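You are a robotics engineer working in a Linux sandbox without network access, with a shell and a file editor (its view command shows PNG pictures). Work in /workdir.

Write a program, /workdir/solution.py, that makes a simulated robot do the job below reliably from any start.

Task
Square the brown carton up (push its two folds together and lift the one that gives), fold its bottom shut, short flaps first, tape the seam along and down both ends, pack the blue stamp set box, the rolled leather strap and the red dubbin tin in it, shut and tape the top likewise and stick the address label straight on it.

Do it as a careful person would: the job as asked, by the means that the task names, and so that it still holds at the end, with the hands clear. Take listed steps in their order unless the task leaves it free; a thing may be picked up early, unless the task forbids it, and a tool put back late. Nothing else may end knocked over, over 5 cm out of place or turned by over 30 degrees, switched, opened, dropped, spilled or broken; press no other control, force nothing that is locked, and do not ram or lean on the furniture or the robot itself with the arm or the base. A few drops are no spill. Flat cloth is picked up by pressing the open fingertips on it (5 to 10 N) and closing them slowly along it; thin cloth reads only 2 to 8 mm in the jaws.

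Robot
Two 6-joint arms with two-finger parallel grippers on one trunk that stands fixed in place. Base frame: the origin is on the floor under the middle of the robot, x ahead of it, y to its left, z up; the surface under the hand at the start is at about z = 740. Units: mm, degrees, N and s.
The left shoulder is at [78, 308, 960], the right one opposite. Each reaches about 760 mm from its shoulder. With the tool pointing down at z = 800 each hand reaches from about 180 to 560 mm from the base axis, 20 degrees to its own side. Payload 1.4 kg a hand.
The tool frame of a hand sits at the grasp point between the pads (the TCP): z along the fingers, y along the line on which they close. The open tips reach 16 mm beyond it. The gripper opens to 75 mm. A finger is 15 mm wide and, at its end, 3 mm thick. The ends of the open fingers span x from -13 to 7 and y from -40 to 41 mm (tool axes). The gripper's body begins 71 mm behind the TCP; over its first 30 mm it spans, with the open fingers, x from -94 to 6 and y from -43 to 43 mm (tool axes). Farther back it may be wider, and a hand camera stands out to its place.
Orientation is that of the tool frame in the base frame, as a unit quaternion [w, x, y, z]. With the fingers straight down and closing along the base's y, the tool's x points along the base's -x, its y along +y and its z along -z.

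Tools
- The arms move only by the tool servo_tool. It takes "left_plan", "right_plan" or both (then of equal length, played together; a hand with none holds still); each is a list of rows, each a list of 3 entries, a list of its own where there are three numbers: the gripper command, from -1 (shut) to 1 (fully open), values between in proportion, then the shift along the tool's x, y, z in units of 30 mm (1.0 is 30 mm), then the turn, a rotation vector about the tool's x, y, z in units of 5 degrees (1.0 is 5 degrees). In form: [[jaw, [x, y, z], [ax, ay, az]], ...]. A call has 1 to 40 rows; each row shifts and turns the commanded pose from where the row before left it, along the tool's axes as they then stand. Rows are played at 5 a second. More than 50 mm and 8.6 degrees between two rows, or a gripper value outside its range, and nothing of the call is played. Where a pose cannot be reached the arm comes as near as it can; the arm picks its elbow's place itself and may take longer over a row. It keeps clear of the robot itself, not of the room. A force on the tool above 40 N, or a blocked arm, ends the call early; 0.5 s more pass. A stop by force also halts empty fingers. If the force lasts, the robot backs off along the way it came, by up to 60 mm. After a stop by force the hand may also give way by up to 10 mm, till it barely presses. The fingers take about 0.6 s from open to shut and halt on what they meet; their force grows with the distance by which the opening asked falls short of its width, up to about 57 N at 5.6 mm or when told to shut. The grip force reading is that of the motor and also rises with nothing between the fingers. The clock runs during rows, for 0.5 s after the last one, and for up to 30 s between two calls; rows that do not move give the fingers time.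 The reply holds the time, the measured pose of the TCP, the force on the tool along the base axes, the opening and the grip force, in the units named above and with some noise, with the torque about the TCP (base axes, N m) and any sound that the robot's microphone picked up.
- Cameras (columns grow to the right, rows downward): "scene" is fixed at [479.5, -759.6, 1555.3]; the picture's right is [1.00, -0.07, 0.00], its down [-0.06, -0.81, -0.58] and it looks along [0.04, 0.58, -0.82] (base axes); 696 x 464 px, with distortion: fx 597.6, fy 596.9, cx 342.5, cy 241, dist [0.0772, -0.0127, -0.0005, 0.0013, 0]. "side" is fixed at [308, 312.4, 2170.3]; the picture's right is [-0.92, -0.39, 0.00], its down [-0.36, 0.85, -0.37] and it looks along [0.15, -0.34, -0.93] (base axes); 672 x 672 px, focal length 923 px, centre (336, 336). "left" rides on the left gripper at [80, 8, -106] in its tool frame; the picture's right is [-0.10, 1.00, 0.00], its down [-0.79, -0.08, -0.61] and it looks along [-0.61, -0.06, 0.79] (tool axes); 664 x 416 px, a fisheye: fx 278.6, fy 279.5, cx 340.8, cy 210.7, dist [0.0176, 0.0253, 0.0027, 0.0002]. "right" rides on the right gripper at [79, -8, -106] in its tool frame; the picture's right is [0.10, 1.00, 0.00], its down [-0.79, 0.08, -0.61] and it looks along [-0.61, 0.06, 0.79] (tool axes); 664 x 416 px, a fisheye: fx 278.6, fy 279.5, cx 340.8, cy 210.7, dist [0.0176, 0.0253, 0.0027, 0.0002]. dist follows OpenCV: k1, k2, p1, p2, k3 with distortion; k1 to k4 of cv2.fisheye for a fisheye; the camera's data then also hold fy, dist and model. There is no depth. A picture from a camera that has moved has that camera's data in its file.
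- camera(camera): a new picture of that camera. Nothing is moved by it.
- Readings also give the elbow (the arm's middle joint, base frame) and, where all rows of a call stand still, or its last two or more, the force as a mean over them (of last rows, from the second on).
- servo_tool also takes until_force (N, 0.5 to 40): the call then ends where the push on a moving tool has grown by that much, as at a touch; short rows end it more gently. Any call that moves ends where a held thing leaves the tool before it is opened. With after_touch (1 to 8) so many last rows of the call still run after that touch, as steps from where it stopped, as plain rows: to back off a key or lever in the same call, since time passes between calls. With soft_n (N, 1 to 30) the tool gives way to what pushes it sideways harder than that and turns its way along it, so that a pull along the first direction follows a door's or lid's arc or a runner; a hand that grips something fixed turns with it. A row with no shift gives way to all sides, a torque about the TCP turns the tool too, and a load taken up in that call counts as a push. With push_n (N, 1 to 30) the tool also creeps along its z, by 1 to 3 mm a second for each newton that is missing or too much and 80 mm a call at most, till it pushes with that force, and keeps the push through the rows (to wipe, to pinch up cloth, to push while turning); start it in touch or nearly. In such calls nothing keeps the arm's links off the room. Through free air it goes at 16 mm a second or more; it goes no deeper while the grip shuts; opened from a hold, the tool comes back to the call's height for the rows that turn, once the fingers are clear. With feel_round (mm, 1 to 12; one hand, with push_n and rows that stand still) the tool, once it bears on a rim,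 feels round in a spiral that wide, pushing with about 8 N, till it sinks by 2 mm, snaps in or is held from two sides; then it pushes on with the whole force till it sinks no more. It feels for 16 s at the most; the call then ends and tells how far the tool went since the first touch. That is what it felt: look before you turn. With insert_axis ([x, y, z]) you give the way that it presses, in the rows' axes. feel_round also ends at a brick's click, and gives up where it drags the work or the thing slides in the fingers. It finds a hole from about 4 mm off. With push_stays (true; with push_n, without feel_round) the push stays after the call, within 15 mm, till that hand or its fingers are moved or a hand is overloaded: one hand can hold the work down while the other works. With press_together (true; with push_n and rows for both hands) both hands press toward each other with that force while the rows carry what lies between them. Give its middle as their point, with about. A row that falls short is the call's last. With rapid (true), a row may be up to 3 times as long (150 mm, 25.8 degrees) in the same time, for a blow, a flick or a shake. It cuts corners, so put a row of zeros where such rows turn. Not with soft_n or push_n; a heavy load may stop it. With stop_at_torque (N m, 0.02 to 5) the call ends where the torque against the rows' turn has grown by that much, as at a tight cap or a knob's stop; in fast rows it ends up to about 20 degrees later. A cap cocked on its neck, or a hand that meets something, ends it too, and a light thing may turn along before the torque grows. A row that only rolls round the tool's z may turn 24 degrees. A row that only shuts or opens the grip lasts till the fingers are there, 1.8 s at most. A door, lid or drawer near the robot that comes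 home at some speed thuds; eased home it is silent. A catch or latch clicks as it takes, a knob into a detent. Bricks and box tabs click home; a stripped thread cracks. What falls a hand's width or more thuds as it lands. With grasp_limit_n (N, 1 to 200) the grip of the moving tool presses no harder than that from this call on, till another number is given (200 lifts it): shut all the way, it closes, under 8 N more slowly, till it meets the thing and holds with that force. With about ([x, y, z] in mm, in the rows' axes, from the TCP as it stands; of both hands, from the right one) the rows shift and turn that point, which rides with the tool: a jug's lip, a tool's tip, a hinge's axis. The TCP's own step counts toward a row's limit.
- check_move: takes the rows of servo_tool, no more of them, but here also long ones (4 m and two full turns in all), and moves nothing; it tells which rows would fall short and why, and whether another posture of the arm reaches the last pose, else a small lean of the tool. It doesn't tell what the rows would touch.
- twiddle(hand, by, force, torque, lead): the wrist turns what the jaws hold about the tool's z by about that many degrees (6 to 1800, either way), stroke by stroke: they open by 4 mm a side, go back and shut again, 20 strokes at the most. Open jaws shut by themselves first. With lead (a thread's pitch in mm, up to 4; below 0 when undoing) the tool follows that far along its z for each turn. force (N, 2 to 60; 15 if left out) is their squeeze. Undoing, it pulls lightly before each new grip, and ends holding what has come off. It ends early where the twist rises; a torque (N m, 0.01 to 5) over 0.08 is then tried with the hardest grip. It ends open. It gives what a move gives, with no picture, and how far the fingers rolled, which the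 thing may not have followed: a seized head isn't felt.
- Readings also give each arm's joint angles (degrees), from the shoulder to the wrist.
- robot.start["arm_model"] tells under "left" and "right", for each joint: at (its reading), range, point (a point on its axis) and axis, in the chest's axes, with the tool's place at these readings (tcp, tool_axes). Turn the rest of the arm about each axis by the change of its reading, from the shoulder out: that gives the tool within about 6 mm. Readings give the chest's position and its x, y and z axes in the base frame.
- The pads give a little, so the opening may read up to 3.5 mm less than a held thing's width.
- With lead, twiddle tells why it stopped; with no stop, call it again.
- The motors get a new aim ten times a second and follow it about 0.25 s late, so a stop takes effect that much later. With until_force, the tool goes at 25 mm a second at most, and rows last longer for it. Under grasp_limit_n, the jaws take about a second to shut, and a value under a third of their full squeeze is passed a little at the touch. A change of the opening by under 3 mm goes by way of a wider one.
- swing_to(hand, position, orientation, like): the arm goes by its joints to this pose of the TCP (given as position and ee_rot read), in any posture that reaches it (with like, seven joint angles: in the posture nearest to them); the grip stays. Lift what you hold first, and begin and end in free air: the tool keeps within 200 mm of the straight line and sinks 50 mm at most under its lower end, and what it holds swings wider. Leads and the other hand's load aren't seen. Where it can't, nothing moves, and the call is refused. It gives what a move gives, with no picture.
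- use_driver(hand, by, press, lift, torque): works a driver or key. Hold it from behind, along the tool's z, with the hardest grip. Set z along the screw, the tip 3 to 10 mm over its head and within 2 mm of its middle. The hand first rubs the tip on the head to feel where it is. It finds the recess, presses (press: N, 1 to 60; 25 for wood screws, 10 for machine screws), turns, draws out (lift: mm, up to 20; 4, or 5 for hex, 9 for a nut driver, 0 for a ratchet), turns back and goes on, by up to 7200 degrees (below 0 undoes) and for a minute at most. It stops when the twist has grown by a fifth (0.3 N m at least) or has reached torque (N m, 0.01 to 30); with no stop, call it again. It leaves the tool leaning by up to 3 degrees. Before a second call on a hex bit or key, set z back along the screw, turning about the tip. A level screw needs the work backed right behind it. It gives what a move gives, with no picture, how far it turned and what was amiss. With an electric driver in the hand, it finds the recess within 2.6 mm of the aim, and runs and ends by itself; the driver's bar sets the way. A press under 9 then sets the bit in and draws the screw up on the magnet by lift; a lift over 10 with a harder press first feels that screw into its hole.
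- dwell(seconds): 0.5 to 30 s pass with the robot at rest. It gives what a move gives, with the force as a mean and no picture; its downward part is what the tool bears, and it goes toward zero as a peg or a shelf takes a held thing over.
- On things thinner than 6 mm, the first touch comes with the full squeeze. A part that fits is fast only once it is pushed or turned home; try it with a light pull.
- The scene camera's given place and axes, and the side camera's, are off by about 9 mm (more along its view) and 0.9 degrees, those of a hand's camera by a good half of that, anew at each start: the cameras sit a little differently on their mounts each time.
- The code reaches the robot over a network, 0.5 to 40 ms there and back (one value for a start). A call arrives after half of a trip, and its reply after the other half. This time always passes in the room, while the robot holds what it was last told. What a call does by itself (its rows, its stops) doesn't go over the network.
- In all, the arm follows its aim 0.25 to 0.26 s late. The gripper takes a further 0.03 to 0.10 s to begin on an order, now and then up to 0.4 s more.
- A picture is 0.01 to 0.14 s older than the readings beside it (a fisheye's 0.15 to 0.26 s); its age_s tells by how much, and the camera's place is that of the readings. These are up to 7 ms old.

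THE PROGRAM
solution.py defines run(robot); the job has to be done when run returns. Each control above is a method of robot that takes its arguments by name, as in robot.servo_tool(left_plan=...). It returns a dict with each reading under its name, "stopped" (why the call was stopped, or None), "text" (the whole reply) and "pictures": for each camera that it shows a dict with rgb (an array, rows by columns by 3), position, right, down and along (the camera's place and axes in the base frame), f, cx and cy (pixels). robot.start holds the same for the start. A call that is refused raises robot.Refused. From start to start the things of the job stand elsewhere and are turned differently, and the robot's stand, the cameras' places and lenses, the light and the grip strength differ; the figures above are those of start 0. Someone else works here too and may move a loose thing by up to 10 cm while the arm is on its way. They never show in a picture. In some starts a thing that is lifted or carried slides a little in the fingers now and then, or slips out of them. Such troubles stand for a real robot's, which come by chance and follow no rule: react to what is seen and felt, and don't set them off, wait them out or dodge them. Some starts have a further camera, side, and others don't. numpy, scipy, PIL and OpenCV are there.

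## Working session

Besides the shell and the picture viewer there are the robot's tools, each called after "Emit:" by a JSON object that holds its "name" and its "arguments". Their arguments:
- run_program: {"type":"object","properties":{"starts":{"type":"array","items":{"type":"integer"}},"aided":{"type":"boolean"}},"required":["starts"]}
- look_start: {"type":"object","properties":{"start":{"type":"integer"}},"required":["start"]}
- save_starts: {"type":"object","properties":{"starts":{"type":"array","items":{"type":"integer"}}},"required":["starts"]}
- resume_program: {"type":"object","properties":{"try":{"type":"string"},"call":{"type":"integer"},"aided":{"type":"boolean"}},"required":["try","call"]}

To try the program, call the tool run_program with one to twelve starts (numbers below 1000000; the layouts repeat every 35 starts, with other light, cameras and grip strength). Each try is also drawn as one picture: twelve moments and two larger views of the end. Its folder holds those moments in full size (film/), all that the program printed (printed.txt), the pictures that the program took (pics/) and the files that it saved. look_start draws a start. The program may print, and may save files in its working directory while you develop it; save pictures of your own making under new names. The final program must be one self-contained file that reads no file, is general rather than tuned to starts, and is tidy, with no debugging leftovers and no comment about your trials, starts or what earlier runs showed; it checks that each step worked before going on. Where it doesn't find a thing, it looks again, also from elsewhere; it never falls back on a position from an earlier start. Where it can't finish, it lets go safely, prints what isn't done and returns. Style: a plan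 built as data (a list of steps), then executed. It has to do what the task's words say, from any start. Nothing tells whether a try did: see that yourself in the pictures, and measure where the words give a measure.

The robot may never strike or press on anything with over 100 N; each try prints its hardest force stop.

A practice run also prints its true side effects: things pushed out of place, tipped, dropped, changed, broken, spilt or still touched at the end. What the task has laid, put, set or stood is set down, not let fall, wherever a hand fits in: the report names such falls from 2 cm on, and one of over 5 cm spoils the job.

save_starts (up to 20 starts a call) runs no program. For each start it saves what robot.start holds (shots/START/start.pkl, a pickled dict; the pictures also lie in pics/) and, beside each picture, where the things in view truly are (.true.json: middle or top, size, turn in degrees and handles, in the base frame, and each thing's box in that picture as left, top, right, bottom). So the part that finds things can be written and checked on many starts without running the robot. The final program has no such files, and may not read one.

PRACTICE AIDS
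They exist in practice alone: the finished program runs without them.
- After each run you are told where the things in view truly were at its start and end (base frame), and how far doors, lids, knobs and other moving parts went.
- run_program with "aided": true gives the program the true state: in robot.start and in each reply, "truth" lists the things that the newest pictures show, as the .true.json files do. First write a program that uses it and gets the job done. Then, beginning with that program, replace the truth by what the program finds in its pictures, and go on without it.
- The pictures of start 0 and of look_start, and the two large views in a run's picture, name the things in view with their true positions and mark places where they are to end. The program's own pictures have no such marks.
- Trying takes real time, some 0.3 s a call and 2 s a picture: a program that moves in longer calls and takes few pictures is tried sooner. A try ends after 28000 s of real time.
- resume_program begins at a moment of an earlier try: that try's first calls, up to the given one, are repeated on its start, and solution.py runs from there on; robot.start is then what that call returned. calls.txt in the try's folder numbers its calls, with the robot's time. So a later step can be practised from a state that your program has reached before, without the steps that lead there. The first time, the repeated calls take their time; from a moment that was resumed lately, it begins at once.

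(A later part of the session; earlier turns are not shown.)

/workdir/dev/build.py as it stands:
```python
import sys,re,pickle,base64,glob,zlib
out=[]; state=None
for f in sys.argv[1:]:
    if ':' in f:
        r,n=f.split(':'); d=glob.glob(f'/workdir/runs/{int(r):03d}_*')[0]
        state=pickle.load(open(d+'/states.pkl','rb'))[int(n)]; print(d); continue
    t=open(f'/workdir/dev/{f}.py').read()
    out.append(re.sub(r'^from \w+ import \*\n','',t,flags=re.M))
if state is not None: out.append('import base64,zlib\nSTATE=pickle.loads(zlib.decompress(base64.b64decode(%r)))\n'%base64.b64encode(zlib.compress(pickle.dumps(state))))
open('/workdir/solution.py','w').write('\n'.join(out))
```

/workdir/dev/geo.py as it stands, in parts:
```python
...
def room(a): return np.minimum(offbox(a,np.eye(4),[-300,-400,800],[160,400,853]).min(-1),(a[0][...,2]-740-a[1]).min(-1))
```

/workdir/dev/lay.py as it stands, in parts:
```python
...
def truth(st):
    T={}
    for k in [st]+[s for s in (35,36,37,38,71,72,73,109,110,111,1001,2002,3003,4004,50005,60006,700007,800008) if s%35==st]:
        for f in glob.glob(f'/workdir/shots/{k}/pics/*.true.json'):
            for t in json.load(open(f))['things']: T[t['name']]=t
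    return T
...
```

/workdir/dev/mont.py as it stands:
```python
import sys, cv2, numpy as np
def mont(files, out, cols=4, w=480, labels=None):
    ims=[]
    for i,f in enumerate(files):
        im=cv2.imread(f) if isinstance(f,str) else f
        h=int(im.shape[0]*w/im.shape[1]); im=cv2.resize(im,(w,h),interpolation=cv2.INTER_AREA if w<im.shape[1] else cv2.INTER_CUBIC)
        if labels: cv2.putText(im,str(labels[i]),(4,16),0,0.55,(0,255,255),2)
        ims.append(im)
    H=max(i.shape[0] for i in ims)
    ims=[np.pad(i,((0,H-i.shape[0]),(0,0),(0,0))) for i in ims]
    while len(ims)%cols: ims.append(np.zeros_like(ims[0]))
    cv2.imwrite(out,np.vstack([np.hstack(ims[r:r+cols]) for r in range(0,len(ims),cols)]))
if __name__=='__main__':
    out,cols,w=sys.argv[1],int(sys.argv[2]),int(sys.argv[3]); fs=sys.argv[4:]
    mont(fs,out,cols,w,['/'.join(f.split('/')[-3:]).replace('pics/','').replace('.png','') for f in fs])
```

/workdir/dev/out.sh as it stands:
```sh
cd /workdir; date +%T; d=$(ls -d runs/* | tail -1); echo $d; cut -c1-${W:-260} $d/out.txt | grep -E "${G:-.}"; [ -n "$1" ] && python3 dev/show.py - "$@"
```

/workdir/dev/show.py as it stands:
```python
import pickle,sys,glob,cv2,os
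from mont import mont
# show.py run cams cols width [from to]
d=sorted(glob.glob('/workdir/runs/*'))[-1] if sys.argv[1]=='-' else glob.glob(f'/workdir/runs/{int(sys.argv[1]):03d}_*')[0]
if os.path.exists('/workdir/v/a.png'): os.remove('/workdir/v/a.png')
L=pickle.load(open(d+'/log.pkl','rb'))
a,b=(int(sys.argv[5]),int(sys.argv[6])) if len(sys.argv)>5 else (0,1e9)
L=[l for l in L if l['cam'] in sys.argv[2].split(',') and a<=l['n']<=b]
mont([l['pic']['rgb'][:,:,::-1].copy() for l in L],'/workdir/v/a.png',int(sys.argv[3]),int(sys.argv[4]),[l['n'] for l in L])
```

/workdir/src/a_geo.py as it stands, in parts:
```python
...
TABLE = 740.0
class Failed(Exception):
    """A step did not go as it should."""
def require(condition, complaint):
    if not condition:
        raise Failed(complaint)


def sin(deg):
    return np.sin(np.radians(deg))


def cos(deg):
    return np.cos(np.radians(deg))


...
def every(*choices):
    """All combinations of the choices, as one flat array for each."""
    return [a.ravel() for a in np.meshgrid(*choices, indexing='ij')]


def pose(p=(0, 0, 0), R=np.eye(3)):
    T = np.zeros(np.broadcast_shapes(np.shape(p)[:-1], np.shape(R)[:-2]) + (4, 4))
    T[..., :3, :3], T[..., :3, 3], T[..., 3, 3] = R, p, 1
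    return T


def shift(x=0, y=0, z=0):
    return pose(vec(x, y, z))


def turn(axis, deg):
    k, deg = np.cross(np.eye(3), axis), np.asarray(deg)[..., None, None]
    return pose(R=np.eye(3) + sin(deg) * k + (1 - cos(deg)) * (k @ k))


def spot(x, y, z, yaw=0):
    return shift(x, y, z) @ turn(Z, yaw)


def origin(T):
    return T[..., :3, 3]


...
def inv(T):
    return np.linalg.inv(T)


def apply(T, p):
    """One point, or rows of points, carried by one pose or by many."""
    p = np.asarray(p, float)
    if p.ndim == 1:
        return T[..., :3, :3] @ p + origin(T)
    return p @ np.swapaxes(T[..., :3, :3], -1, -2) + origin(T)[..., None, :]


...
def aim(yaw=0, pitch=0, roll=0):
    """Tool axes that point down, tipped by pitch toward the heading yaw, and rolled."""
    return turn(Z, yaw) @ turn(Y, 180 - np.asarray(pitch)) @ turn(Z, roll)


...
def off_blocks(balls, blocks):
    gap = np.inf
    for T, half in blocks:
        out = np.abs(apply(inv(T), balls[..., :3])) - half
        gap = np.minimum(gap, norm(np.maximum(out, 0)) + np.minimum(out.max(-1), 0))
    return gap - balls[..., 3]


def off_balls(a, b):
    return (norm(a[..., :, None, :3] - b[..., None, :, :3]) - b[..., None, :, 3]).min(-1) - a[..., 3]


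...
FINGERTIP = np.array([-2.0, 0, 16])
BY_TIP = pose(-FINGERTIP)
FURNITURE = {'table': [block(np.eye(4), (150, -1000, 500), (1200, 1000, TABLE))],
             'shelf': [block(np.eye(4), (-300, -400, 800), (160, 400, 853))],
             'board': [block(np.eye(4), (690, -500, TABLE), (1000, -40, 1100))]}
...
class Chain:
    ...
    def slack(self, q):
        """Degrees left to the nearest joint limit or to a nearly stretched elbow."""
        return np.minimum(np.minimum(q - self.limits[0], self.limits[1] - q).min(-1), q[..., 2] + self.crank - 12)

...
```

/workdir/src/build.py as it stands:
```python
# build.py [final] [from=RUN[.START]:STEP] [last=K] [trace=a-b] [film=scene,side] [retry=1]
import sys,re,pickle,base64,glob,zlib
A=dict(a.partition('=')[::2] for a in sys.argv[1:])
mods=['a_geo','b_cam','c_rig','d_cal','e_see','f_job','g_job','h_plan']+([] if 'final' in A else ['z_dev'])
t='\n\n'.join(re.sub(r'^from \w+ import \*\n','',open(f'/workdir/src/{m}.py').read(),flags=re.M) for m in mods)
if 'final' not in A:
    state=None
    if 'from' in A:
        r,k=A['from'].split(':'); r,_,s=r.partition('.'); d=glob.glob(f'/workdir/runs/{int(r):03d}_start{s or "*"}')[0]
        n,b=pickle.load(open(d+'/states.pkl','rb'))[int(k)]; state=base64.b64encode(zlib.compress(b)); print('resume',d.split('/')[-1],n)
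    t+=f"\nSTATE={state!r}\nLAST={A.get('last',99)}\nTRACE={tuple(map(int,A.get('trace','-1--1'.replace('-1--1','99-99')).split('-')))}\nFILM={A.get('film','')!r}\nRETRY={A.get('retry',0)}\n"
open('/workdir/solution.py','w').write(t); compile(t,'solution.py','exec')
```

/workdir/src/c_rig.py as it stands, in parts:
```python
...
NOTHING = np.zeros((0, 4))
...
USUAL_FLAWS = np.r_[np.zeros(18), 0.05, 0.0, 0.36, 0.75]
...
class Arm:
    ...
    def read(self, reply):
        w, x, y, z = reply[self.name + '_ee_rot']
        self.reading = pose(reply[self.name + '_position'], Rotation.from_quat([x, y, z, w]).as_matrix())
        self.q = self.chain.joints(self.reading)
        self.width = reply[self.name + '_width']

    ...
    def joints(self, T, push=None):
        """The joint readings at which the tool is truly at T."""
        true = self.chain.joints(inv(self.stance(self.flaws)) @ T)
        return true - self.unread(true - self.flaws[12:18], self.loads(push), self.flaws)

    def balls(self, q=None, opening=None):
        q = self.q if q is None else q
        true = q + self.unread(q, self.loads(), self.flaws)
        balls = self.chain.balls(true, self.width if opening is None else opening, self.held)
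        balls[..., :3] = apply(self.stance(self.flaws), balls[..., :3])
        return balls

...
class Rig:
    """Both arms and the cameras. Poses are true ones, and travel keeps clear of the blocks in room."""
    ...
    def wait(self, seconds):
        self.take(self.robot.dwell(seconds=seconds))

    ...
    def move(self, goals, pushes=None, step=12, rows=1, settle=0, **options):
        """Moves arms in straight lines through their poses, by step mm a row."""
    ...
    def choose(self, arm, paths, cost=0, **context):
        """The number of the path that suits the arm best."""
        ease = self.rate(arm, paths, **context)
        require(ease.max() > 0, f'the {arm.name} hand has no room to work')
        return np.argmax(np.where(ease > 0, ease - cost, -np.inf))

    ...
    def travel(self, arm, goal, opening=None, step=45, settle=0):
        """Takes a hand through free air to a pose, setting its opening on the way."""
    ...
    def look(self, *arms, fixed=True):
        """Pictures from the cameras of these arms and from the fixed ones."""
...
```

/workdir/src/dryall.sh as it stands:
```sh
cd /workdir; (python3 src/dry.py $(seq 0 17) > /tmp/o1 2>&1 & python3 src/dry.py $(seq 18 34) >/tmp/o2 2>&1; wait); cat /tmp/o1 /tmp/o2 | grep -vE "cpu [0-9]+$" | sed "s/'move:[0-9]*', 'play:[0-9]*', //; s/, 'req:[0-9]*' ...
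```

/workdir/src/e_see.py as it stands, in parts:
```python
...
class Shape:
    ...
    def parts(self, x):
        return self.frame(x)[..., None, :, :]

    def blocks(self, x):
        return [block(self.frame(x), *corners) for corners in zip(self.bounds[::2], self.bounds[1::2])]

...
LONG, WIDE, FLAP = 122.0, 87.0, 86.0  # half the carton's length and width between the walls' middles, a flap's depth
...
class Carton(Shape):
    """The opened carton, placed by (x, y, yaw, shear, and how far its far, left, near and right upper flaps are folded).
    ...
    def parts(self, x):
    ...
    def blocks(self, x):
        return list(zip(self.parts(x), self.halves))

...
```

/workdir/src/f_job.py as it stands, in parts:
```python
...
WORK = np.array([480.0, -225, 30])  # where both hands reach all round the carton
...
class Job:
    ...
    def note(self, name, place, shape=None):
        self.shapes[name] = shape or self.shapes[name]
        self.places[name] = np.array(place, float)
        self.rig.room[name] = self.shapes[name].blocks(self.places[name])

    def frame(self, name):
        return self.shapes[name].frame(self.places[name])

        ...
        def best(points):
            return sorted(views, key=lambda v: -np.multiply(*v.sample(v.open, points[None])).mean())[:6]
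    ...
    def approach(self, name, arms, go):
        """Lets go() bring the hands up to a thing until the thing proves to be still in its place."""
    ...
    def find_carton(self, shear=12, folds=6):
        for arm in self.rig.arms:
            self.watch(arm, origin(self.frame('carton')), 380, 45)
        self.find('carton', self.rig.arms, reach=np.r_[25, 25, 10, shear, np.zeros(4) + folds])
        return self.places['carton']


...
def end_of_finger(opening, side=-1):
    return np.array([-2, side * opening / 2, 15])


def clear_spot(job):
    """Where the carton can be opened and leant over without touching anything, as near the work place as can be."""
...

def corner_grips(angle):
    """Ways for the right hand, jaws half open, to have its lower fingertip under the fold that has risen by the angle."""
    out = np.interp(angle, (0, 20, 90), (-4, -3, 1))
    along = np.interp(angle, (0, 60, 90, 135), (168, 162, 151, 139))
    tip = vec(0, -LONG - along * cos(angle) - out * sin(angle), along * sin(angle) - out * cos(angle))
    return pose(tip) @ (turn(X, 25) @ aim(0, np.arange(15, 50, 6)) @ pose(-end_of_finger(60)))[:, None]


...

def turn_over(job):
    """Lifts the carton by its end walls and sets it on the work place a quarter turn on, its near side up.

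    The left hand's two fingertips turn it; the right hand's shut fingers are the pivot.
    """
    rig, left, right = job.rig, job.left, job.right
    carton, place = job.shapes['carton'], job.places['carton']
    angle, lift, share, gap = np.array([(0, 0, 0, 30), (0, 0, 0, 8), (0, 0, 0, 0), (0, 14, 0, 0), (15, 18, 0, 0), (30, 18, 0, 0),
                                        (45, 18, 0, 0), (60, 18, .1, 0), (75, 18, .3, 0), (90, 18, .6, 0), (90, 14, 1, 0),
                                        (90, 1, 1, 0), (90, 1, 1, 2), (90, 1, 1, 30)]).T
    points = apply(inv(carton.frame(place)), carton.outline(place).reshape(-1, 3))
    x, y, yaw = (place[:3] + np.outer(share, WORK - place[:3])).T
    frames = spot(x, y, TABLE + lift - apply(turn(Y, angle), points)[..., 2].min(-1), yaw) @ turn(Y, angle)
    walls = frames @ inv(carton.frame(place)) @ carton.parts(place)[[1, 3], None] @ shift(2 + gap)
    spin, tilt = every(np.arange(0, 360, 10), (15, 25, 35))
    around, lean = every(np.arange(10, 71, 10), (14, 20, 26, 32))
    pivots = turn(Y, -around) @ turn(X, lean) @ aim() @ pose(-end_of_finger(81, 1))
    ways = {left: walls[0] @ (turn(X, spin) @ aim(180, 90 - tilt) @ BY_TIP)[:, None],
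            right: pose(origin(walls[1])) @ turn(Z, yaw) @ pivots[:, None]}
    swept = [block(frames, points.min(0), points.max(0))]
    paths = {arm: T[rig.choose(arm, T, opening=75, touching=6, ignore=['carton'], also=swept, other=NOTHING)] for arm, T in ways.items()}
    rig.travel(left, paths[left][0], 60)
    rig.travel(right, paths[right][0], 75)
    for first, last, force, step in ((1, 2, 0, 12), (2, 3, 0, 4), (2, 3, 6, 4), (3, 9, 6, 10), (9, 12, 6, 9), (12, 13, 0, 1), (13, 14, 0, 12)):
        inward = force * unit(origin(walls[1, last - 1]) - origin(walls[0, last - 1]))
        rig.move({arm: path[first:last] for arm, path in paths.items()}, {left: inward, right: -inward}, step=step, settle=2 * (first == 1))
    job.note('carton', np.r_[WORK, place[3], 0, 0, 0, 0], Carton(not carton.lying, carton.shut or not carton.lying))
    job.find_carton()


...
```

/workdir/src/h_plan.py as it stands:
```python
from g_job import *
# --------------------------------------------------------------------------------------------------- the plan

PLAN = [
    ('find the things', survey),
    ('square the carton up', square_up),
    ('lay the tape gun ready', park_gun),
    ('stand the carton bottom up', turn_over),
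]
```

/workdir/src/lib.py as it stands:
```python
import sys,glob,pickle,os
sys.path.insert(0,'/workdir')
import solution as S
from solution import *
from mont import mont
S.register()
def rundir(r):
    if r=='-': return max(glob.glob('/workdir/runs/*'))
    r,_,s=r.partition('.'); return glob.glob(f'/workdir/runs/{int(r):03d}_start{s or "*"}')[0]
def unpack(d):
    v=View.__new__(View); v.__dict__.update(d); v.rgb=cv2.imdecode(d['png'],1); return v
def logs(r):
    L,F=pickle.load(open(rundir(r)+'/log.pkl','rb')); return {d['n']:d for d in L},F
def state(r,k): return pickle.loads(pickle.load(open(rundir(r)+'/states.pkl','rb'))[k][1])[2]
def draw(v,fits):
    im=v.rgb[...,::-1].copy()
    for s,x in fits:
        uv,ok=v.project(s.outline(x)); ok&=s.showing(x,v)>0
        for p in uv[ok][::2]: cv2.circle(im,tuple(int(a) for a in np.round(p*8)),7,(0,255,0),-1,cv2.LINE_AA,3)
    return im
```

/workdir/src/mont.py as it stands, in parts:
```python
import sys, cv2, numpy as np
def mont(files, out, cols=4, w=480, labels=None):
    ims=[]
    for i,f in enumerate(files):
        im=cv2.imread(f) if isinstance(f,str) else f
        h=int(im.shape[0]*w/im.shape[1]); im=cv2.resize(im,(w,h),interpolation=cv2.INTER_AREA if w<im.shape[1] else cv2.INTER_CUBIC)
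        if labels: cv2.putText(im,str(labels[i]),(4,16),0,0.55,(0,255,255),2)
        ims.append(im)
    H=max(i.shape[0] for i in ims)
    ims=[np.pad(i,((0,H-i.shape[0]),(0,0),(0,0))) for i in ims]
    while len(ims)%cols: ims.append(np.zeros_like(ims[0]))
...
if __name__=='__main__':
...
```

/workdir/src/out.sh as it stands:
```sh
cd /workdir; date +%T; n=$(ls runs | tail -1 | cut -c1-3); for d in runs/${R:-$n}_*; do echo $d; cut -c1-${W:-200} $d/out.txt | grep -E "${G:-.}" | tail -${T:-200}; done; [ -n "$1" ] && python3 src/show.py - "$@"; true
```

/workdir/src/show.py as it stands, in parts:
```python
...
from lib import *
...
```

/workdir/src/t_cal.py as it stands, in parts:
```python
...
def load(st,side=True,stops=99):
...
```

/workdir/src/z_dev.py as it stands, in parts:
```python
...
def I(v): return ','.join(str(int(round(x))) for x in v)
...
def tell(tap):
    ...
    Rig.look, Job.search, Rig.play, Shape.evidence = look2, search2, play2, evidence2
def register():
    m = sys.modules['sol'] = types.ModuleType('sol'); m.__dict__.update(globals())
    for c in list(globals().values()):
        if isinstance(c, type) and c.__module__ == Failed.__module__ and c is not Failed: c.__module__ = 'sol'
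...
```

```bash
cd /workdir; python3 - <<'E'
import re
s=open('src/build.py').read()
s=s.replace("if 'final' not in A:\n","if 'exp' in A: t+='\\n'+open(f\"/workdir/src/x_{A['exp']}.py\").read()+f\"\\nPLAN[{A['from'].split(':')[1]}:]=[('exp',exp)]\\n\"\nif 'final' not in A:\n",1)
open('src/build.py','w').write(s)
s=open('src/z_dev.py').read()
s=s.replace("def register():","def peek(job):\n    rig=job.rig; fixed, rig.fixed = rig.fixed, {'scene': rig.fixed['scene']}; rig.look(); rig.fixed = fixed; return rig.robot.truth\ndef register():")
open('src/z_dev.py','w').write(s)
E
cat > src/x_sq.py <<'E'
def exp(job):
    rig,left,right=job.rig,job.left,job.right
    x,y,yaw=job.places['flat carton']; C=spot(x,y,TABLE,yaw); s=C[:3,1]
    L=lambda g,z:C@shift(0,LONG+3+g,3+z)@turn(X,-35)@aim(0,15)@BY_TIP
    R=lambda g,z,lean=20:C@shift(0,-293-g,z)@turn(X,lean)@aim(0,21)@pose(-end_of_finger(60))
    rig.travel(left,L(10,90),0); rig.travel(right,R(10,90),60)
    rig.move({left:L(9,14),right:R(11,18)},step=25,settle=2)
    rig.move({left:L(8,1),right:R(10,3)},step=6,settle=1)
    rig.move({left:L(-3,0),right:R(0,3)},step=6)
    rig.move({left:L(-3,-2)},{left:-8*Z-3*s,right:5*s},step=6)
    rig.move({right:R(-3,35)},step=8)
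    for F in range(10,42,3):
        rig.move({},{left:-12*Z-0.7*F*s,right:F*s-0.07*F*Z})
        t=peek(job); lw=[v['now'] for k,v in t.items() if k.endswith(' wall') and 'now' in v]; print(F,lw,tell(rig.robot))
        if max(min(a,180-a) for a in lw)>20: break
E
python3 src/build.py exp=sq from=31:1 trace=1-1
```

```text
resume 031_start1 49
```

Emit:
{"name": "resume_program", "arguments": {"try": "031_start1", "call": 49, "aided": true}}

```text
start 1: the program ran to its end; ended at 103 s after 30 calls; force stops 0; side effects: prize carton is still touched; prize carton right is still touched; winner label is still touched; picture: runs/033_start1/film.png
truly, at the start (base frame, mm): brown carton middle [424.0, -41.0, 742.0], turned -84.0 degrees; blue stamp set box middle [429.0, 225.0, 762.0], turned -90.0 degrees; brown carton inside top [380.0, -46.0, 828.0], turned -84.0 degrees; rolled leather strap middle [341.0, 268.0, 760.0], turned -90.0 degrees; red dubbin tin middle [341.0, 182.0, 764.0], turned -90.0 degrees; address label middle [537.0, 193.0, 815.0], turned -89.0 degrees; brown carton left bottom flap middle [331.0, -15.0, 749.0], turned to 0.0 degrees (shut 90.0, open 0.0); brown carton front bottom flap middle [331.0, -51.0, 742.0], turned to 0.0 degrees (shut 90.0, open 0.0); brown carton back bottom flap middle [348.0, -220.0, 752.0], turned to 0.0 degrees (shut 90.0, open 0.0); brown carton left wall middle [421.0, -7.0, 749.0], turned to 2.0 degrees (shut 90.0, open 0.0); brown carton right bottom flap middle [355.0, -254.0, 745.0], turned to -0.0 degrees (shut 90.0, open 0.0); brown carton back wall middle [441.0, -211.0, 752.0], turned to 178.0 degrees (shut 90.0, open 0.0); brown carton right wall middle [445.0, -246.0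, 745.0], turned to 2.0 degrees (shut 90.0, open 0.0); brown carton left top flap middle [510.0, 2.0, 749.0], turned to 0.0 degrees (shut 90.0, open 0.0); brown carton front top flap middle [518.0, -32.0, 742.0], turned to 0.0 degrees (shut 90.0, open 0.0); brown carton back top flap middle [535.0, -201.0, 752.0], turned to 0.0 degrees (shut 90.0, open 0.0)
truly, at the end (base frame, mm): brown carton middle [423.0, -40.0, 747.0], turned -86.0 degrees; blue stamp set box middle [429.0, 225.0, 762.0], turned -90.0 degrees; brown carton inside top [378.0, -39.0, 834.0], turned -86.0 degrees; rolled leather strap middle [341.0, 268.0, 760.0], turned -90.0 degrees; red dubbin tin middle [341.0, 182.0, 764.0], turned -90.0 degrees; address label middle [537.0, 193.0, 815.0], turned -89.0 degrees; brown carton right wall middle [437.0, -243.0, 766.0], turned to 6.8 degrees (shut 90.0, open 0.0); brown carton left wall middle [420.0, -3.0, 759.0], turned to 6.8 degrees (shut 90.0, open 0.0); brown carton back wall middle [434.0, -207.0, 778.0], turned to 173.2 degrees (shut 90.0, open 0.0); brown carton right bottom flap middle [347.0, -250.0, 766.0], turned to -0.0 degrees (shut 90.0, open 0.0); brown carton right top flap middle [527.0, -237.0, 766.0], turned to -0.0 degrees (shut 90.0, open 0.0); brown carton left bottom flap middle [330.0, -10.0, 759.0], turned to 0.0 degrees (shut 90.0, open 0.0); brown carton left top flap middle [510.0, 3.0, 759.0], turned to 0.0 degrees (shut 90.0, open 0.0); brown carton back bottom flap middle [341.0, -213.0, 778.0], turned to 0.0 degrees (shut 90.0, open 0.0); prize tray middle [383.0, 225.0, 746.0], turned -90.0 degrees; brown carton back top flap middle [528.0, -200.0, 778.0], turned to 0.0 degrees (shut 90.0, open 0.0)
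truly, parts that move: brown carton left bottom flap turns from 90 (shut) to 0 (open) degrees: 0 at the start, 0 to 0 on the way, 0 at the end; brown carton front bottom flap turns from 90 (shut) to 0 (open) degrees: 0 at the start, 0 to 0 on the way, 0 at the end; brown carton back bottom flap turns from 90 (shut) to 0 (open) degrees: 0 at the start, 0 to 0 on the way, 0 at the end; brown carton left wall turns from 90 (shut) to 0 (open) degrees: 2 at the start, 2 to 7.3 on the way, 6.8 at the end; brown carton right bottom flap turns from 90 (shut) to 0 (open) degrees: -0 at the start, -0 to -0 on the way, -0 at the end; brown carton back wall turns from 90 (shut) to 0 (open) degrees: 178 at the start, 172.7 to 178 on the way, 173.2 at the end; brown carton right wall turns from 90 (shut) to 0 (open) degrees: 2 at the start, 2 to 7.3 on the way, 6.8 at the end; brown carton left top flap turns from 90 (shut) to 0 (open) degrees: 0 at the start, 0 to 0 on the way, 0 at the end
```

```bash
cd /workdir; sh src/out.sh
```

```text
20:25:31
runs/033_start1
    52 exp l e-4,1,2,0,1,0 F-1,0,1 w0 r e-1,3,-1,0,0,1 F0,0,1 w60
    55 exp l e0,-2,-1,0,0,0 F0,0,1 w0 r e0,-1,1,0,0,0 F-1,-2,7 w60
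    57 exp l e1,1,-2,0,-1,0 F0,0,2 w0 r e1,-8,0,-1,-1,-1 F-2,-5,8 w60
    58 exp l e2,1,0,0,-1,0 F-2,7,14 w0 r e1,6,2,1,0,-1 F0,-1,1 w60
    59 exp r e-2,4,0,2,0,0 F0,-5,-2 w60
    60 exp l e2,0,0,0,0,0 F-4,11,20 w0 r e-4,5,1,1,1,0 F2,-10,-1 w61
10 [2.0, 2.0, 178.0] 
    62 exp l e3,0,1,0,-1,0 F-2,11,17 w0 r e-5,5,0,1,1,0 F3,-11,0 w61
13 [2.0, 2.0, 178.0] 
    64 exp l e4,0,1,0,-1,0 F-2,14,17 w0 r e-7,5,1,1,2,0 F3,-15,1 w61
16 [2.0, 2.0, 178.0] 
    66 exp l e6,0,0,0,-1,0 F-3,16,18 w0 r e-7,5,1,1,2,-1 F-1,-14,1 w61
19 [2.0, 2.0, 178.0] 
    68 exp l e6,0,0,0,-2,0 F-2,19,16 w0 r e-8,5,0,1,2,-1 F3,-21,0 w62
22 [2.0, 2.0, 178.0] 
    70 exp l e6,0,0,0,-2,0 F-4,21,15 w0 r e-8,5,0,1,2,0 F1,-21,1 w62
25 [2.0, 2.0, 178.0] 
    72 exp l e6,1,0,1,-2,0 F-5,24,16 w0 r e-11,6,-1,1,2,0 F2,-25,2 w62
28 [2.0, 2.0, 178.0] 
    74 exp l e0,0,0,0,0,0 F-1,6,6 w0 r e0,0,0,0,0,0 F-1,-3,0 w60
FAIL 74 Failed('the move was stopped: stopped in row 3 (right hand): the arm was blocked; the commanded pose is now the measured one') ['exp:1210', 'move:411', 'play2:1163', 'play:397']
```

```bash
cd /workdir
python3 - <<'E'
s=open('src/f_job.py').read()
a=s.index("def corner_grips"); b=s.index("def turn_over")
new='''def upper_fold(angle):
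    """Where the right fold is, from the middle of the wall on the table, when the end walls have risen by the angle."""
    return shift(0, -(LONG - 2) - (2 * WIDE - 4) * cos(angle), 4 + (2 * WIDE - 4) * sin(angle))


def square_up(job):
    for height in (0, 2, -2, 4, 1):
        if 'carton' not in job.places:
            push_folds(job, height)
    require('carton' in job.places, 'neither fold gives')
    for attempt in range(3):
        if job.find_carton(shear=30, folds=3)[3] < 13:
            return
        lean_over(job)
    raise Failed('the carton does not stay square')


def push_folds(job, height):
    """Pushes the folds together with the edges of the shut fingertips, and lifts the right one if it gives."""
    rig, left, right = job.rig, job.left, job.right
    lean, pitch, roll = every((-8, 0, 8), (5, 15, 25, 35, 45), (0, -15, 15, -30, 30))
    cost = (np.abs(lean) + pitch + np.abs(roll)) / 4
    angle, share, gap, lift = np.array([(2, 0, 10, 90), (2, 0, 10, 14), (2, 0, 9, 0), (2, 0, 0, 0), (9, 0, 0, 0), (25, 0, 0, 0),
                                        (42, 0, 0, 0), (60, 0, 0, 0), (70, 0, 0, 0), (80, .5, 0, 0), (90, 1, 0, 0)]).T

    def paths():
        start = job.places['flat carton']
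        x, y, yaw = (start + np.outer(share, clear_spot(job) - start)).T
        edges = {left: (shift(0, LONG + gap, 5 + lift + 6 * (angle > 65)), -35 - lean, -3),
                 right: (shift(0, -gap, height + lift) @ upper_fold(angle), 22 + lean, 3)}
        ways = {arm: spot(x, y, TABLE, yaw) @ way @ (turn(X, tilt) @ aim(0, pitch, roll) @ shift(y=-edge) @ BY_TIP)[:, None]
                for arm, (way, tilt, edge) in edges.items()}
        return {arm: T[rig.choose(arm, T, cost, opening=0, touching=4, ignore=['flat carton'], other=NOTHING)] for arm, T in ways.items()}

    def go(part, push, hold, step):
        rig.move({arm: path[part] for arm, path in ways.items()}, {left: -0.7 * push * along - hold * Z, right: push * along}, step=step)
    job.approach('flat carton', rig.arms, lambda: [rig.travel(arm, path[0], 0) for arm, path in paths().items()])
    ways, along = paths(), job.frame('flat carton')[:3, 1]
    rig.move({arm: path[1] for arm, path in ways.items()}, step=25, settle=1)
    rig.move({arm: path[2] for arm, path in ways.items()}, step=6, settle=3)
    for part in ((3, 1, 2, 4), (3, 20, 9, 4), (4, 20, 9, 4), (4, 5, 6, 4), (slice(5, 7), 5, 6, 8)):
        go(*part)
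    if abs((origin(right.here) - origin(right.goal)) @ along) > 11:
        go(slice(5, 2, -1), 2, 4, 8)
        go(slice(2, None, -1), 0, 0, 15)
        return
    go(7, 4, 4, 8)
    go(slice(8, None), 3, 0, 10)
    job.note('carton', np.r_[clear_spot(job), np.zeros(5)], Carton(True, False))
    del rig.room['flat carton']
    rig.move({}, {right: 2.5 * along - 8 * Z})
    rig.move({left: [pose(30 * along + 25 * Z) @ left.goal, pose(170 * along + 100 * Z) @ left.goal]}, {left: 0 * Z}, step=30)
    lean_over(job)


def lean_over(job):
    """Bearing on the upper wall, bends the end walls well past upright, so that they spring back to square."""
    rig, right = job.rig, job.right
    x, y, yaw, shear = job.places['carton'][:4]
    along, arc = turn(Z, yaw)[:3, 1], origin(spot(x, y, TABLE, yaw) @ upper_fold(np.linspace(90 - shear, 135, 6)))
    if not right.push[0].any():
        ways = pose(np.r_[[arc[0] + 40 * Z], arc] + 25 * along + 5 * Z) @ (aim(*every((0, 30, 60), (15, 25, 35))) @ BY_TIP)[:, None]
        path = ways[rig.choose(right, ways, ignore=['carton'], other=NOTHING)]
        rig.travel(right, path[0], 0, settle=1)
        rig.move({right: path[1]}, {right: -8 * Z}, step=6)
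    path = pose(arc - arc[0]) @ right.goal
    rig.move({right: path[1:]}, {right: 2.5 * along - 8 * Z}, step=10)
    rig.wait(5)
    rig.move({right: path[-2::-1]}, {right: -3 * Z}, step=14)
    rig.move({right: pose(45 * Z - 25 * along) @ path[0]}, {right: 0 * Z})


'''
s=s[:a]+new+s[b:]
s=s.replace("the right hand's shut fingers are the pivot","one of the right hand's is the pivot")
open('src/f_job.py','w').write(s)
E
python3 src/build.py; sh src/dryall.sh;  python3 src/build.py from=31:1 trace=1-3 film=scene
```

```text
19 ok 109 s cpu 2 1:room(2, l, 1006)
29 FAIL 2 Failed(the right hand has no room to work) [park_gun:1117, take_gun:1089, approach:928, <lambda>:1089, way_in:1088, choose:450]
34
resume 031_start1 49
```

Emit:
{"name": "resume_program", "arguments": {"try": "031_start1", "call": 49, "aided": true}}

```text
start 1: the program ran to its end; ended at 179 s after 95 calls; force stops 0; side effects: none; picture: runs/034_start1/film.png
truly, at the start (base frame, mm): brown carton middle [424.0, -41.0, 742.0], turned -84.0 degrees; blue stamp set box middle [429.0, 225.0, 762.0], turned -90.0 degrees; brown carton inside top [380.0, -46.0, 828.0], turned -84.0 degrees; rolled leather strap middle [341.0, 268.0, 760.0], turned -90.0 degrees; red dubbin tin middle [341.0, 182.0, 764.0], turned -90.0 degrees; address label middle [537.0, 193.0, 815.0], turned -89.0 degrees; brown carton left bottom flap middle [331.0, -15.0, 749.0], turned to 0.0 degrees (shut 90.0, open 0.0); brown carton front bottom flap middle [331.0, -51.0, 742.0], turned to 0.0 degrees (shut 90.0, open 0.0); brown carton back bottom flap middle [348.0, -220.0, 752.0], turned to 0.0 degrees (shut 90.0, open 0.0); brown carton left wall middle [421.0, -7.0, 749.0], turned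 to 2.0 degrees (shut 90.0, open 0.0); brown carton right bottom flap middle [355.0, -254.0, 745.0], turned to -0.0 degrees (shut 90.0, open 0.0); brown carton back wall middle [441.0, -211.0, 752.0], turned to 178.0 degrees (shut 90.0, open 0.0); brown carton right wall middle [445.0, -246.0, 745.0], turned to 2.0 degrees (shut 90.0, open 0.0); brown carton left top flap middle [510.0, 2.0, 749.0], turned to 0.0 degrees (shut 90.0, open 0.0); brown carton front top flap middle [518.0, -32.0, 742.0], turned to 0.0 degrees (shut 90.0, open 0.0); brown carton back top flap middle [535.0, -201.0, 752.0], turned to 0.0 degrees (shut 90.0, open 0.0)
truly, at the end (base frame, mm): brown carton middle [400.0, -264.0, 876.0], turned -60.0 degrees; blue stamp set box middle [429.0, 225.0, 762.0], turned -90.0 degrees; brown carton inside top [475.0, -221.0, 921.0], turned -60.0 degrees; rolled leather strap middle [341.0, 268.0, 760.0], turned -90.0 degrees; red dubbin tin middle [341.0, 182.0, 764.0], turned -90.0 degrees; address label middle [537.0, 193.0, 815.0], turned -89.0 degrees; brown carton left bottom flap middle [417.0, -120.0, 966.0], turned to 0.0 degrees (shut 90.0, open 0.0); brown carton front bottom flap middle [400.0, -264.0, 970.0], turned to 0.0 degrees (shut 90.0, open 0.0); brown carton left wall middle [417.0, -120.0, 876.0], turned to 86.1 degrees (shut 90.0, open 0.0); brown carton right bottom flap middle [538.0, -331.0, 966.0], turned to -0.0 degrees (shut 90.0, open 0.0); brown carton back bottom flap middle [556.0, -187.0, 970.0], turned to 0.0 degrees (shut 90.0, open 0.0); brown carton left top flap middle [417.0, -120.0, 787.0], turned to 0.0 degrees (shut 90.0, open 0.0); brown carton back wall middle [556.0, -187.0, 876.0], turned to 93.9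 degrees (shut 90.0, open 0.0); brown carton right wall middle [539.0, -331.0, 876.0], turned to 86.1 degrees (shut 90.0, open 0.0); brown carton front top flap middle [401.0, -263.0, 783.0], turned to 1.4 degrees (shut 90.0, open 0.0); brown carton back top flap middle [556.0, -187.0, 783.0], turned to 0.1 degrees (shut 90.0, open 0.0)
truly, parts that move: brown carton left bottom flap turns from 90 (shut) to 0 (open) degrees: 0 at the start, 0 to 0 on the way, 0 at the end; brown carton front bottom flap turns from 90 (shut) to 0 (open) degrees: 0 at the start, 0 to 0 on the way, 0 at the end; brown carton back bottom flap turns from 90 (shut) to 0 (open) degrees: 0 at the start, 0 to 0 on the way, 0 at the end; brown carton left wall turns from 90 (shut) to 0 (open) degrees: 2 at the start, 2 to 135 on the way, 86.1 at the end; brown carton right bottom flap turns from 90 (shut) to 0 (open) degrees: -0 at the start, -0 to -0 on the way, -0 at the end; brown carton back wall turns from 90 (shut) to 0 (open) degrees: 178 at the start, 45 to 178 on the way, 93.9 at the end; brown carton right wall turns from 90 (shut) to 0 (open) degrees: 2 at the start, 2 to 135 on the way, 86.1 at the end; brown carton left top flap turns from 90 (shut) to 0 (open) degrees: 0 at the start, 0 to 0 on the way, 0 at the end
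```

```bash
cd /workdir; sh src/out.sh
```

```text
20:29:36
runs/034_start1
  see 56 flat carton 430,-43,6 ev 69,77 
    57 push_fold l e-4,-1,3,-1,1,0 F0,0,1 w0 r e-1,2,0,0,0,1 F0,0,0 w0 | 424,-41,742 y-84 t0
    60 push_fold l e2,-1,-1,0,0,0 F1,1,1 w0 r e1,-1,-1,0,0,0 F-1,0,2 w0 | 424,-41,742 y-84 t0
    65 go l e0,2,-1,1,0,0 F-2,1,2 w0 r e-1,4,1,1,1,-1 F1,0,-2 w0 | 424,-41,742 y-84 t0
    67 go l e0,2,-2,2,0,0 F-3,14,9 w0 r e-4,8,1,1,1,-1 F4,-18,-1 w0 | 424,-37,742 y-85 t0 lw=2
    69 go l e0,2,-2,2,0,0 F-1,15,12 w0 r e-5,8,5,1,2,-1 F3,-18,1 w0 | 423,-37,742 y-85 t0 lw=10
    71 go l e0,1,-2,1,0,-1 F0,6,10 w0 r e-4,8,7,2,1,-1 F0,-4,-1 w0 | 423,-38,744 y-85 t1 lw=8
    73 go l e0,2,-2,1,0,0 F0,4,9 w0 r e0,-6,1,-2,0,0 F1,-5,-1 w0 | 424,-37,752 y-84 t5 lw=27
    75 go l e0,2,-2,1,0,0 F-1,2,2 w0 r e-3,4,2,1,1,0 F0,-2,-1 w0 | 424,-39,743 y-85 t0 lw=58
    77 go l e-2,3,-2,1,0,0 F-2,3,-1 w0 r e-2,8,2,2,0,0 F-2,0,1 w0 | 423,-159,746 y-74 t2 lw=92
    79 push_fold r e-2,7,1,2,0,1 F1,-1,12 w0 | 423,-160,746 y-74 t2 lw=92
    81 push_fold l e2,0,-1,0,0,0 F3,-1,-1 w0 | 423,-160,742 y-74 t0 lw=91
    83 lean_over r e-7,0,-1,0,2,0 F0,-4,14 w0 | 423,-160,742 y-74 t0 lw=135
    86 lean_over r e-1,-2,-3,-1,0,0 F-4,1,0 w0 | 423,-160,742 y-74 t0 lw=91
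    88 lean_over r e1,0,-1,0,0,0 F-3,1,-1 w0 | 423,-160,742 y-74 t0 lw=89
  see 96 carton 429,-157,16,0,0,1,-1,0 ev 73,0  | 423,-160,742 y-74 t0 lw=89
DONE 1 square the carton up call 97 t=130
  see 102 tape gun 480,-453,11 ev 90,98 
    103 take_gun r e0,1,0,0,0,1 F0,1,2 w61 | 423,-160,742 y-74 t0 lw=89
    107 take_gun r e1,-2,-1,0,0,0 F4,0,1 w22 | 423,-160,742 y-74 t0 lw=89
    109 take_gun r e-1,0,3,0,0,1 F0,0,-5 w22 | 423,-160,742 y-74 t0 lw=89
    113 lay_gun r e1,-2,2,0,0,1 F0,0,-3 w22 | 423,-160,742 y-74 t0 lw=89
    115 lay_gun r e3,-1,0,0,0,1 F-1,0,2 w60 | 423,-160,742 y-74 t0 lw=89
    117 lay_gun r e1,-1,1,0,0,1 F0,0,0 w60 | 423,-160,742 y-74 t0 lw=89
DONE 2 lay the tape gun ready call 119 t=148
    122 turn_over l e0,0,1,0,0,0 F-2,1,1 w60 r e-2,3,-1,0,1,0 F1,-2,0 w75 | 423,-160,742 y-74 t0 lw=89
    125 turn_over l e0,1,0,0,0,0 F-2,1,0 w60 r e1,0,2,0,0,0 F2,-2,-1 w75 | 423,-160,742 y-74 t0 lw=89
    127 turn_over l e0,-1,1,0,0,0 F-2,6,-1 w60 r e1,-1,1,0,0,0 F3,-5,-1 w74 | 423,-159,742 y-74 t0 lw=88
    129 turn_over l e-2,1,1,0,0,0 F-3,6,1 w60 r e-1,1,-4,-1,0,-1 F2,-5,0 w74 | 355,-206,893 y-71 t74 lw=88
    131 turn_over l e2,1,3,0,1,0 F-6,7,2 w60 r e2,2,0,0,-1,0 F2,-4,2 w74 | 398,-264,876 y-62 t84 ftf=3 lw=87
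    133 turn_over l e2,0,1,0,1,0 F3,-2,-2 w60 r e1,3,0,0,-1,1 F0,0,1 w75 | 400,-264,876 y-60 t90 lw=86
    135 turn_over l e0,-1,0,0,0,0 F1,-1,-1 w60 r e0,3,0,0,-1,0 F-4,3,1 w75 | 400,-264,876 y-60 t90 lw=86
  see 143 carton 483,-226,29,1,0,0,1,1 ev 57,0  | 400,-264,876 y-60 t90 lw=86
DONE 3 stand the carton bottom up call 144 t=179
```

```bash
cd /workdir; python3 - <<'E'
s=open('src/f_job.py').read()
old=s[s.index("    angle, share, gap, lift = np.array([(2, 0, 10, 90)"):s.index("    def paths():")]
new='''    angle, share, gap, lift = np.array([(2, 0, 9, 90), (2, 0, 9, 14), (2, 0, 8, 0), (2, 0, -3, 0), (9, 0, -3, 0), (25, 0, -3, 0),
                                        (42, 0, -3, 0), (60, 0, -3, 0), (70, 0, -3, 0), (80, .5, -3, 0), (90, 1, -3, 0)]).T

'''
s=s.replace(old,new)
old=s[s.index("    for part in ((3, 1, 2, 4)"):s.index("    go(7, 4, 4, 8)")]
new='''    leads = [go(*part) for part in ((3, 1, 2, 4), (3, 20, 9, 4), (4, 20, 9, 4), (4, 7, 6, 4), (slice(5, 7), 7, 6, 8))]
    if leads[1] > 25 or leads[-1] < leads[1] - 20:
        go(slice(5, 2, -1), 2, 4, 8)
        go(slice(2, None, -1), 0, 0, 15)
        return
'''
s=s.replace(old,new)
s=s.replace("""    def go(part, push, hold, step):
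        rig.move({arm: path[part] for arm, path in ways.items()}, {left: -0.7 * push * along - hold * Z, right: push * along}, step=step)
""","""    def go(part, push, hold, step):
        \"\"\"Tells by how much the right hand is ahead of its way: it is held back unless the fold gives.\"\"\"
        rig.move({arm: path[part] for arm, path in ways.items()}, {left: -0.7 * push * along - hold * Z, right: push * along}, step=step)
        return (origin(right.here) - origin(right.goal)) @ along
""")
open('src/f_job.py','w').write(s)
E
python3 src/build.py
cat > src/opt.py <<'E'
from lib import *
class R0: start=pickle.load(open('/workdir/shots/1/start.pkl','rb'))
rig=Rig(R0); left,right=rig.arms
for a in rig.arms: a.flaws=USUAL_FLAWS
CART=[Carton(False,False),Carton(False,True)]
def place(f): return np.r_[WORK,0,f]
def flap(c,k,a):
    f=np.zeros(4); f[k]=a; return c.parts(place(f))[4+k]@shift(z=-FLAP/2)
def es(f,x0,sig,lo=-np.inf,hi=np.inf,it=50,n=300,seed=0):
    r=np.random.default_rng(seed); m=np.array(x0,float); s=np.ones_like(m)*sig; best=(-1e9,m)
    for i in range(it):
        P=np.clip(m+r.normal(size=(n,)+m.shape)*s,lo,hi); v=f(P); o=np.argsort(-v)[:n//8]
        if v[o[0]]>best[0]: best=(v[o[0]],P[o[0]])
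        s=.7*s+.3*np.sqrt(((P[o]-m)**2).mean(0)); m=P[o].mean(0)
    return best
def meas(arm,T,opening,c,folds,touch,other,nt=2):
    q=arm.joints(T); b=arm.balls(q,opening); B=c.blocks(place(folds))
    rest=[x for i,x in enumerate(B) if i not in touch]+FURNITURE['table']+FURNITURE['shelf']+FURNITURE['board']
    g1=off_blocks(b,rest).min(-1); g2=off_blocks(b[...,nt:,:],[B[i] for i in touch]).min(-1) if touch else g1
    g3=off_balls(b,other).min(-1) if other is not None else g1*0+99
    return np.stack([arm.chain.slack(q),g1,g2,g3],-1)
def soft(M): return -(np.exp(-np.clip(M,-60,99)/np.array([5,6,4,9]))*[1,1,.4,1]).sum(-1)
E
cat > src/o1.py <<'E'
from opt import *
def pinch(c,a,s,r,p): return flap(c,0,a)@shift(0,s,r)@aim(-90,p)
for s,r,p in((100,55,65),(100,50,55),(104,45,65),(104,50,75),(104,50,85),(100,55,45)):
    print(s,r,p,*[' | '+' '.join(I(meas(left,pinch(c,a,s,r,p),4,c,[a,sh,sh,ne],[4],None,10)[:2]) for a,sh,ne in((0,0,0),(25,90,0),(50,90,0),(75,90,0),(75,90,45),(75,90,75),(85,90,90))) for c in CART])
E
python3 src/o1.py
```

```text
100 55 65  | 59,-11 70,42 58,27 33,4 33,4 33,4 23,-8  | 67,-11 60,42 42,27 20,4 20,4 20,4 12,-8
100 50 55  | 44,-16 59,36 68,22 41,-3 41,-3 41,-3 28,-18  | 57,-16 69,36 56,22 29,-3 29,-3 29,-3 17,-18
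104 45 65  | 62,-7 72,33 56,20 32,2 32,2 32,2 22,-7  | 67,-7 58,33 41,20 19,2 19,2 19,2 11,-7
104 50 75  | 64,-3 58,39 44,25 26,3 26,3 26,3 19,-7  | 50,-3 41,39 28,25 12,3 12,3 12,3 6,-7
104 50 85  | 45,-3 40,41 31,25 20,3 20,3 20,3 16,-7  | 30,-3 25,41 16,25 7,3 7,3 7,3 4,-7
100 55 45  | 19,-7 43,39 58,25 44,-6 44,-6 44,-6 35,-20  | 39,-7 56,39 58,25 40,-6 40,-6 40,-6 24,-20
```

```bash
cd /workdir
cat > src/o1.py <<'E'
from opt import *
def B(c): return c.frame(place(np.zeros(4)))
def on(c,k,a,r,w):  # point on outer face; w along hinge in box n or s
    F=inv(B(c))@flap(c,k,a); p=apply(F,(3,0,r)); p[1-k%2]=w; return p
def tipT(c,p,o,end): return B(c)@pose(p)@aim(o[...,0],o[...,1],o[...,2])@pose(-np.array(end,float))
LS=[(0,0,20,75),(30,0,20,75),(60,0,20,75),(95,0,20,75),(95,25,45,55),(95,55,50,28)]
def L(c,i,p=65,yaw=-90,r=55,d=48,sg=1):
    a,f,ro,w=LS[i]; return tipT(c,on(c,1,a,r,87-d),np.array([yaw,p,sg*ro]),(5,-w/2-2,15))
if __name__=='__main__':
  print(L(CART[0],5)[:3,1], B(CART[0])[:3,0])
  for p,r in((55,50),(62,52),(70,55)):
    print(p,r,*[' | '+' '.join(I(meas(left,L(c,i,p,r=r),w,c,[f,a,0,a],[5],None,4)[:3]) for i,(a,f,ro,w) in enumerate(LS)) for c in CART])
  for c in CART:
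   for ro in(-80,0,80):
    def M(P):
        out=[]
        for i,(a,f,_,w) in enumerate(LS):
            t=a/95; o=P[:,:3]*(1-t)+P[:,3:6]*t; p=on(c,3,a,58,0)+P[:,6:7]*X
            out.append(meas(right,tipT(c,p,o,FINGERTIP),0,c,[f,a,0,a],[7],left.balls(left.joints(L(c,i)),w)))
        return np.stack(out,1)
    v,P=es(lambda P:soft(M(P)).sum(1)-((P[:,6]-25)/80)**2-(np.abs(P[:,:3]-P[:,3:6]).sum(1)/300)**2,[0,35,ro,0,35,ro,10],20,it=25,n=200)
    print(round(v,2),I(P),'|',*map(I,M(P[None])[0]))
E
python3 src/o1.py
```

```text
[0.7 0.  0.7] [0.9 0.5 0. ]
55 50  | 55,13,19 47,13,35 43,5,39 45,-11,26 51,-5,22 56,-13,21  | 68,13,19 60,13,35 55,5,39 55,-11,26 60,-5,22 60,-13,21
62 52  | 66,15,24 59,13,38 55,3,38 56,-5,21 61,-7,17 61,-10,16  | 69,15,24 69,13,38 64,3,38 63,-5,21 66,-7,17 61,-10,16
70 55  | 67,16,29 68,13,39 65,2,35 66,-10,15 67,-10,11 63,-8,10  | 59,16,29 61,13,39 60,2,35 56,-10,15 53,-10,11 50,-8,10
-2.61 -43,33,-112,35,10,-41,-10 | 20,23,-3,144 20,25,-3,126 18,20,12,101 16,21,18,85 16,21,18,75 16,13,18,80
-1.26 31,61,46,16,15,12,-15 | 19,32,3,247 27,20,8,190 27,20,14,148 20,11,17,121 20,11,17,102 20,11,17,111
-1.01 26,42,108,18,14,107,2 | 15,33,2,234 19,17,9,169 21,15,15,116 20,19,16,82 20,19,16,75 20,9,16,75
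-2.56 -42,35,-108,43,7,-29,-14 | 23,18,-2,144 23,24,-3,128 21,21,12,102 21,23,18,81 21,16,18,75 21,14,18,76
-1.07 38,59,37,26,15,22,-17 | 20,36,4,248 34,23,9,191 38,24,15,149 35,12,17,125 35,12,17,105 35,10,17,114
-0.68 36,41,119,36,6,124,-9 | 19,40,5,246 23,22,11,180 26,19,16,121 26,23,17,79 26,23,17,71 26,12,17,72
```

```bash
cd /workdir; python3 src/show.py 34 2 600 122,135 at=430,-40,930,170 raw; cp v/a.png v/b.png; python3 src/show.py 34 2 600 140,141; python3 -c "
import cv2,numpy as np
cv2.imwrite('v/a.png',np.vstack([cv2.imread('v/b.png'),cv2.imread('v/a.png')]))"
```

```text
Traceback (most recent call last):
  File "/workdir/src/show.py", line 15, in <module>
    v=unpack(L[n]); im=draw(v,[f[:2] for f in {(type(f[0]),len(f[0].edges)):f for f in F if n in f[2]}.values()])
             ~^^^
KeyError: 122
cp: cannot stat 'v/a.png': No such file or directory
Traceback (most recent call last):
  File "<string>", line 3, in <module>
    cv2.imwrite('v/a.png',np.vstack([cv2.imread('v/b.png'),cv2.imread('v/a.png')]))
                          ~~~~~~~~~^^^^^^^^^^^^^^^^^^^^^^^^^^^^^^^^^^^^^^^^^^^^^^^
ValueError: all the input array dimensions except for the concatenation axis must match exactly, but along dimension 1, the array at index 0 has size 1260 and the array at index 1 has size 1200
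```

View /workdir/v/a.png

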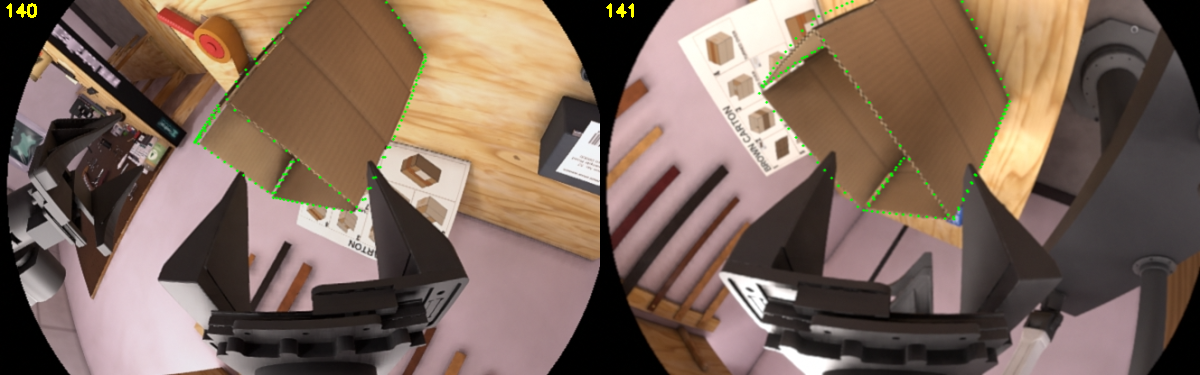

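```bash
cd /workdir; cat > src/o2.py <<'E'
from o1 import *
c=CART[0]
for p,r,d,ro,w in((62,52,45,55,27),(62,52,45,35,25),(68,48,40,50,25),(68,48,35,40,20),(72,45,35,50,22)):
    LS[5]=(95,55,ro,w); T=L(c,5,p,r=r,d=d); b=left.balls(left.joints(T),w)
    print(p,r,d,ro,w,[round(off_blocks(b,[c.blocks(place([55,95,a,95]))[6]]).min()) for a in(20,35,50,65,80,90)],I(off_blocks(b,[c.blocks(place([55,95,0,95]))[4]])[:16]))
for c in CART:
    LS[5]=(95,55,45,24); ob=left.balls(left.joints(L(c,5,68,r=48,d=40)),24)
    st=lambda dz,dn: left.balls(left.joints(tipT(c,np.array([dn,50,54+dz]),np.array([-90,45,0]),FINGERTIP)),75)
    def M(P):
        out=[]
        for a,f,o_ in((0,55,ob),(45,55,ob),(90,55,ob),(90,30,st(45,30)),(90,90,st(0,0))):
            t=a/90; o=P[:,:3]*(1-t)+P[:,3:6]*t; p=on(c,2,a,58,0)+P[:,6:7]*Y
            out.append(meas(right,tipT(c,p,o,FINGERTIP),0,c,[f,90,a,90],[6],o_))
        return np.stack(out,1)
    v,P=es(lambda P:soft(M(P)).sum(1)-((P[:,6]-10)/80)**2-(np.abs(P[:,:3]-P[:,3:6]).sum(1)/300)**2,[0,45,0,0,35,0,-20],20,it=25,n=200)
    print(round(v,2),I(P),'|',*map(I,M(P[None])[0]))
    print(*map(I,M(np.array([[0,50,0,0,35,0,-15.]]))[0]))
E
python3 src/o2.py
```

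```text
62 52 45 55 27 [13, 1, 1, 4, 17, 23] -8,21,-3,11,1,-3,4,-9,10,3,23,14,23,14,40,33
62 52 45 35 25 [27, 16, 17, 21, 22, 29] -7,19,-3,8,4,-8,8,-10,17,2,27,11,32,11,46,31
68 48 40 50 25 [26, 13, 10, 8, 22, 26] -6,17,-2,9,1,-4,5,-1,6,-2,27,22,25,18,36,30
68 48 35 40 20 [33, 19, 18, 20, 30, 33] -7,13,-2,4,2,-10,6,-2,11,-4,31,22,31,15,40,26
72 45 35 50 22 [36, 22, 17, 12, 24, 29] -5,14,-2,7,0,-5,7,5,5,-1,31,29,28,23,35,31
-0.13 16,64,37,20,37,37,1 | 32,54,13,140 47,50,16,117 48,30,13,93 48,30,13,54 48,28,13,41
51,56,10,152 57,47,18,119 56,15,15,94 56,15,15,26 56,15,15,19
-0.13 17,63,38,23,34,38,2 | 33,54,13,140 48,50,16,117 61,29,14,93 61,29,14,52 61,27,14,39
35,56,10,152 48,47,18,119 55,15,15,94 55,15,15,26 55,15,15,19
```

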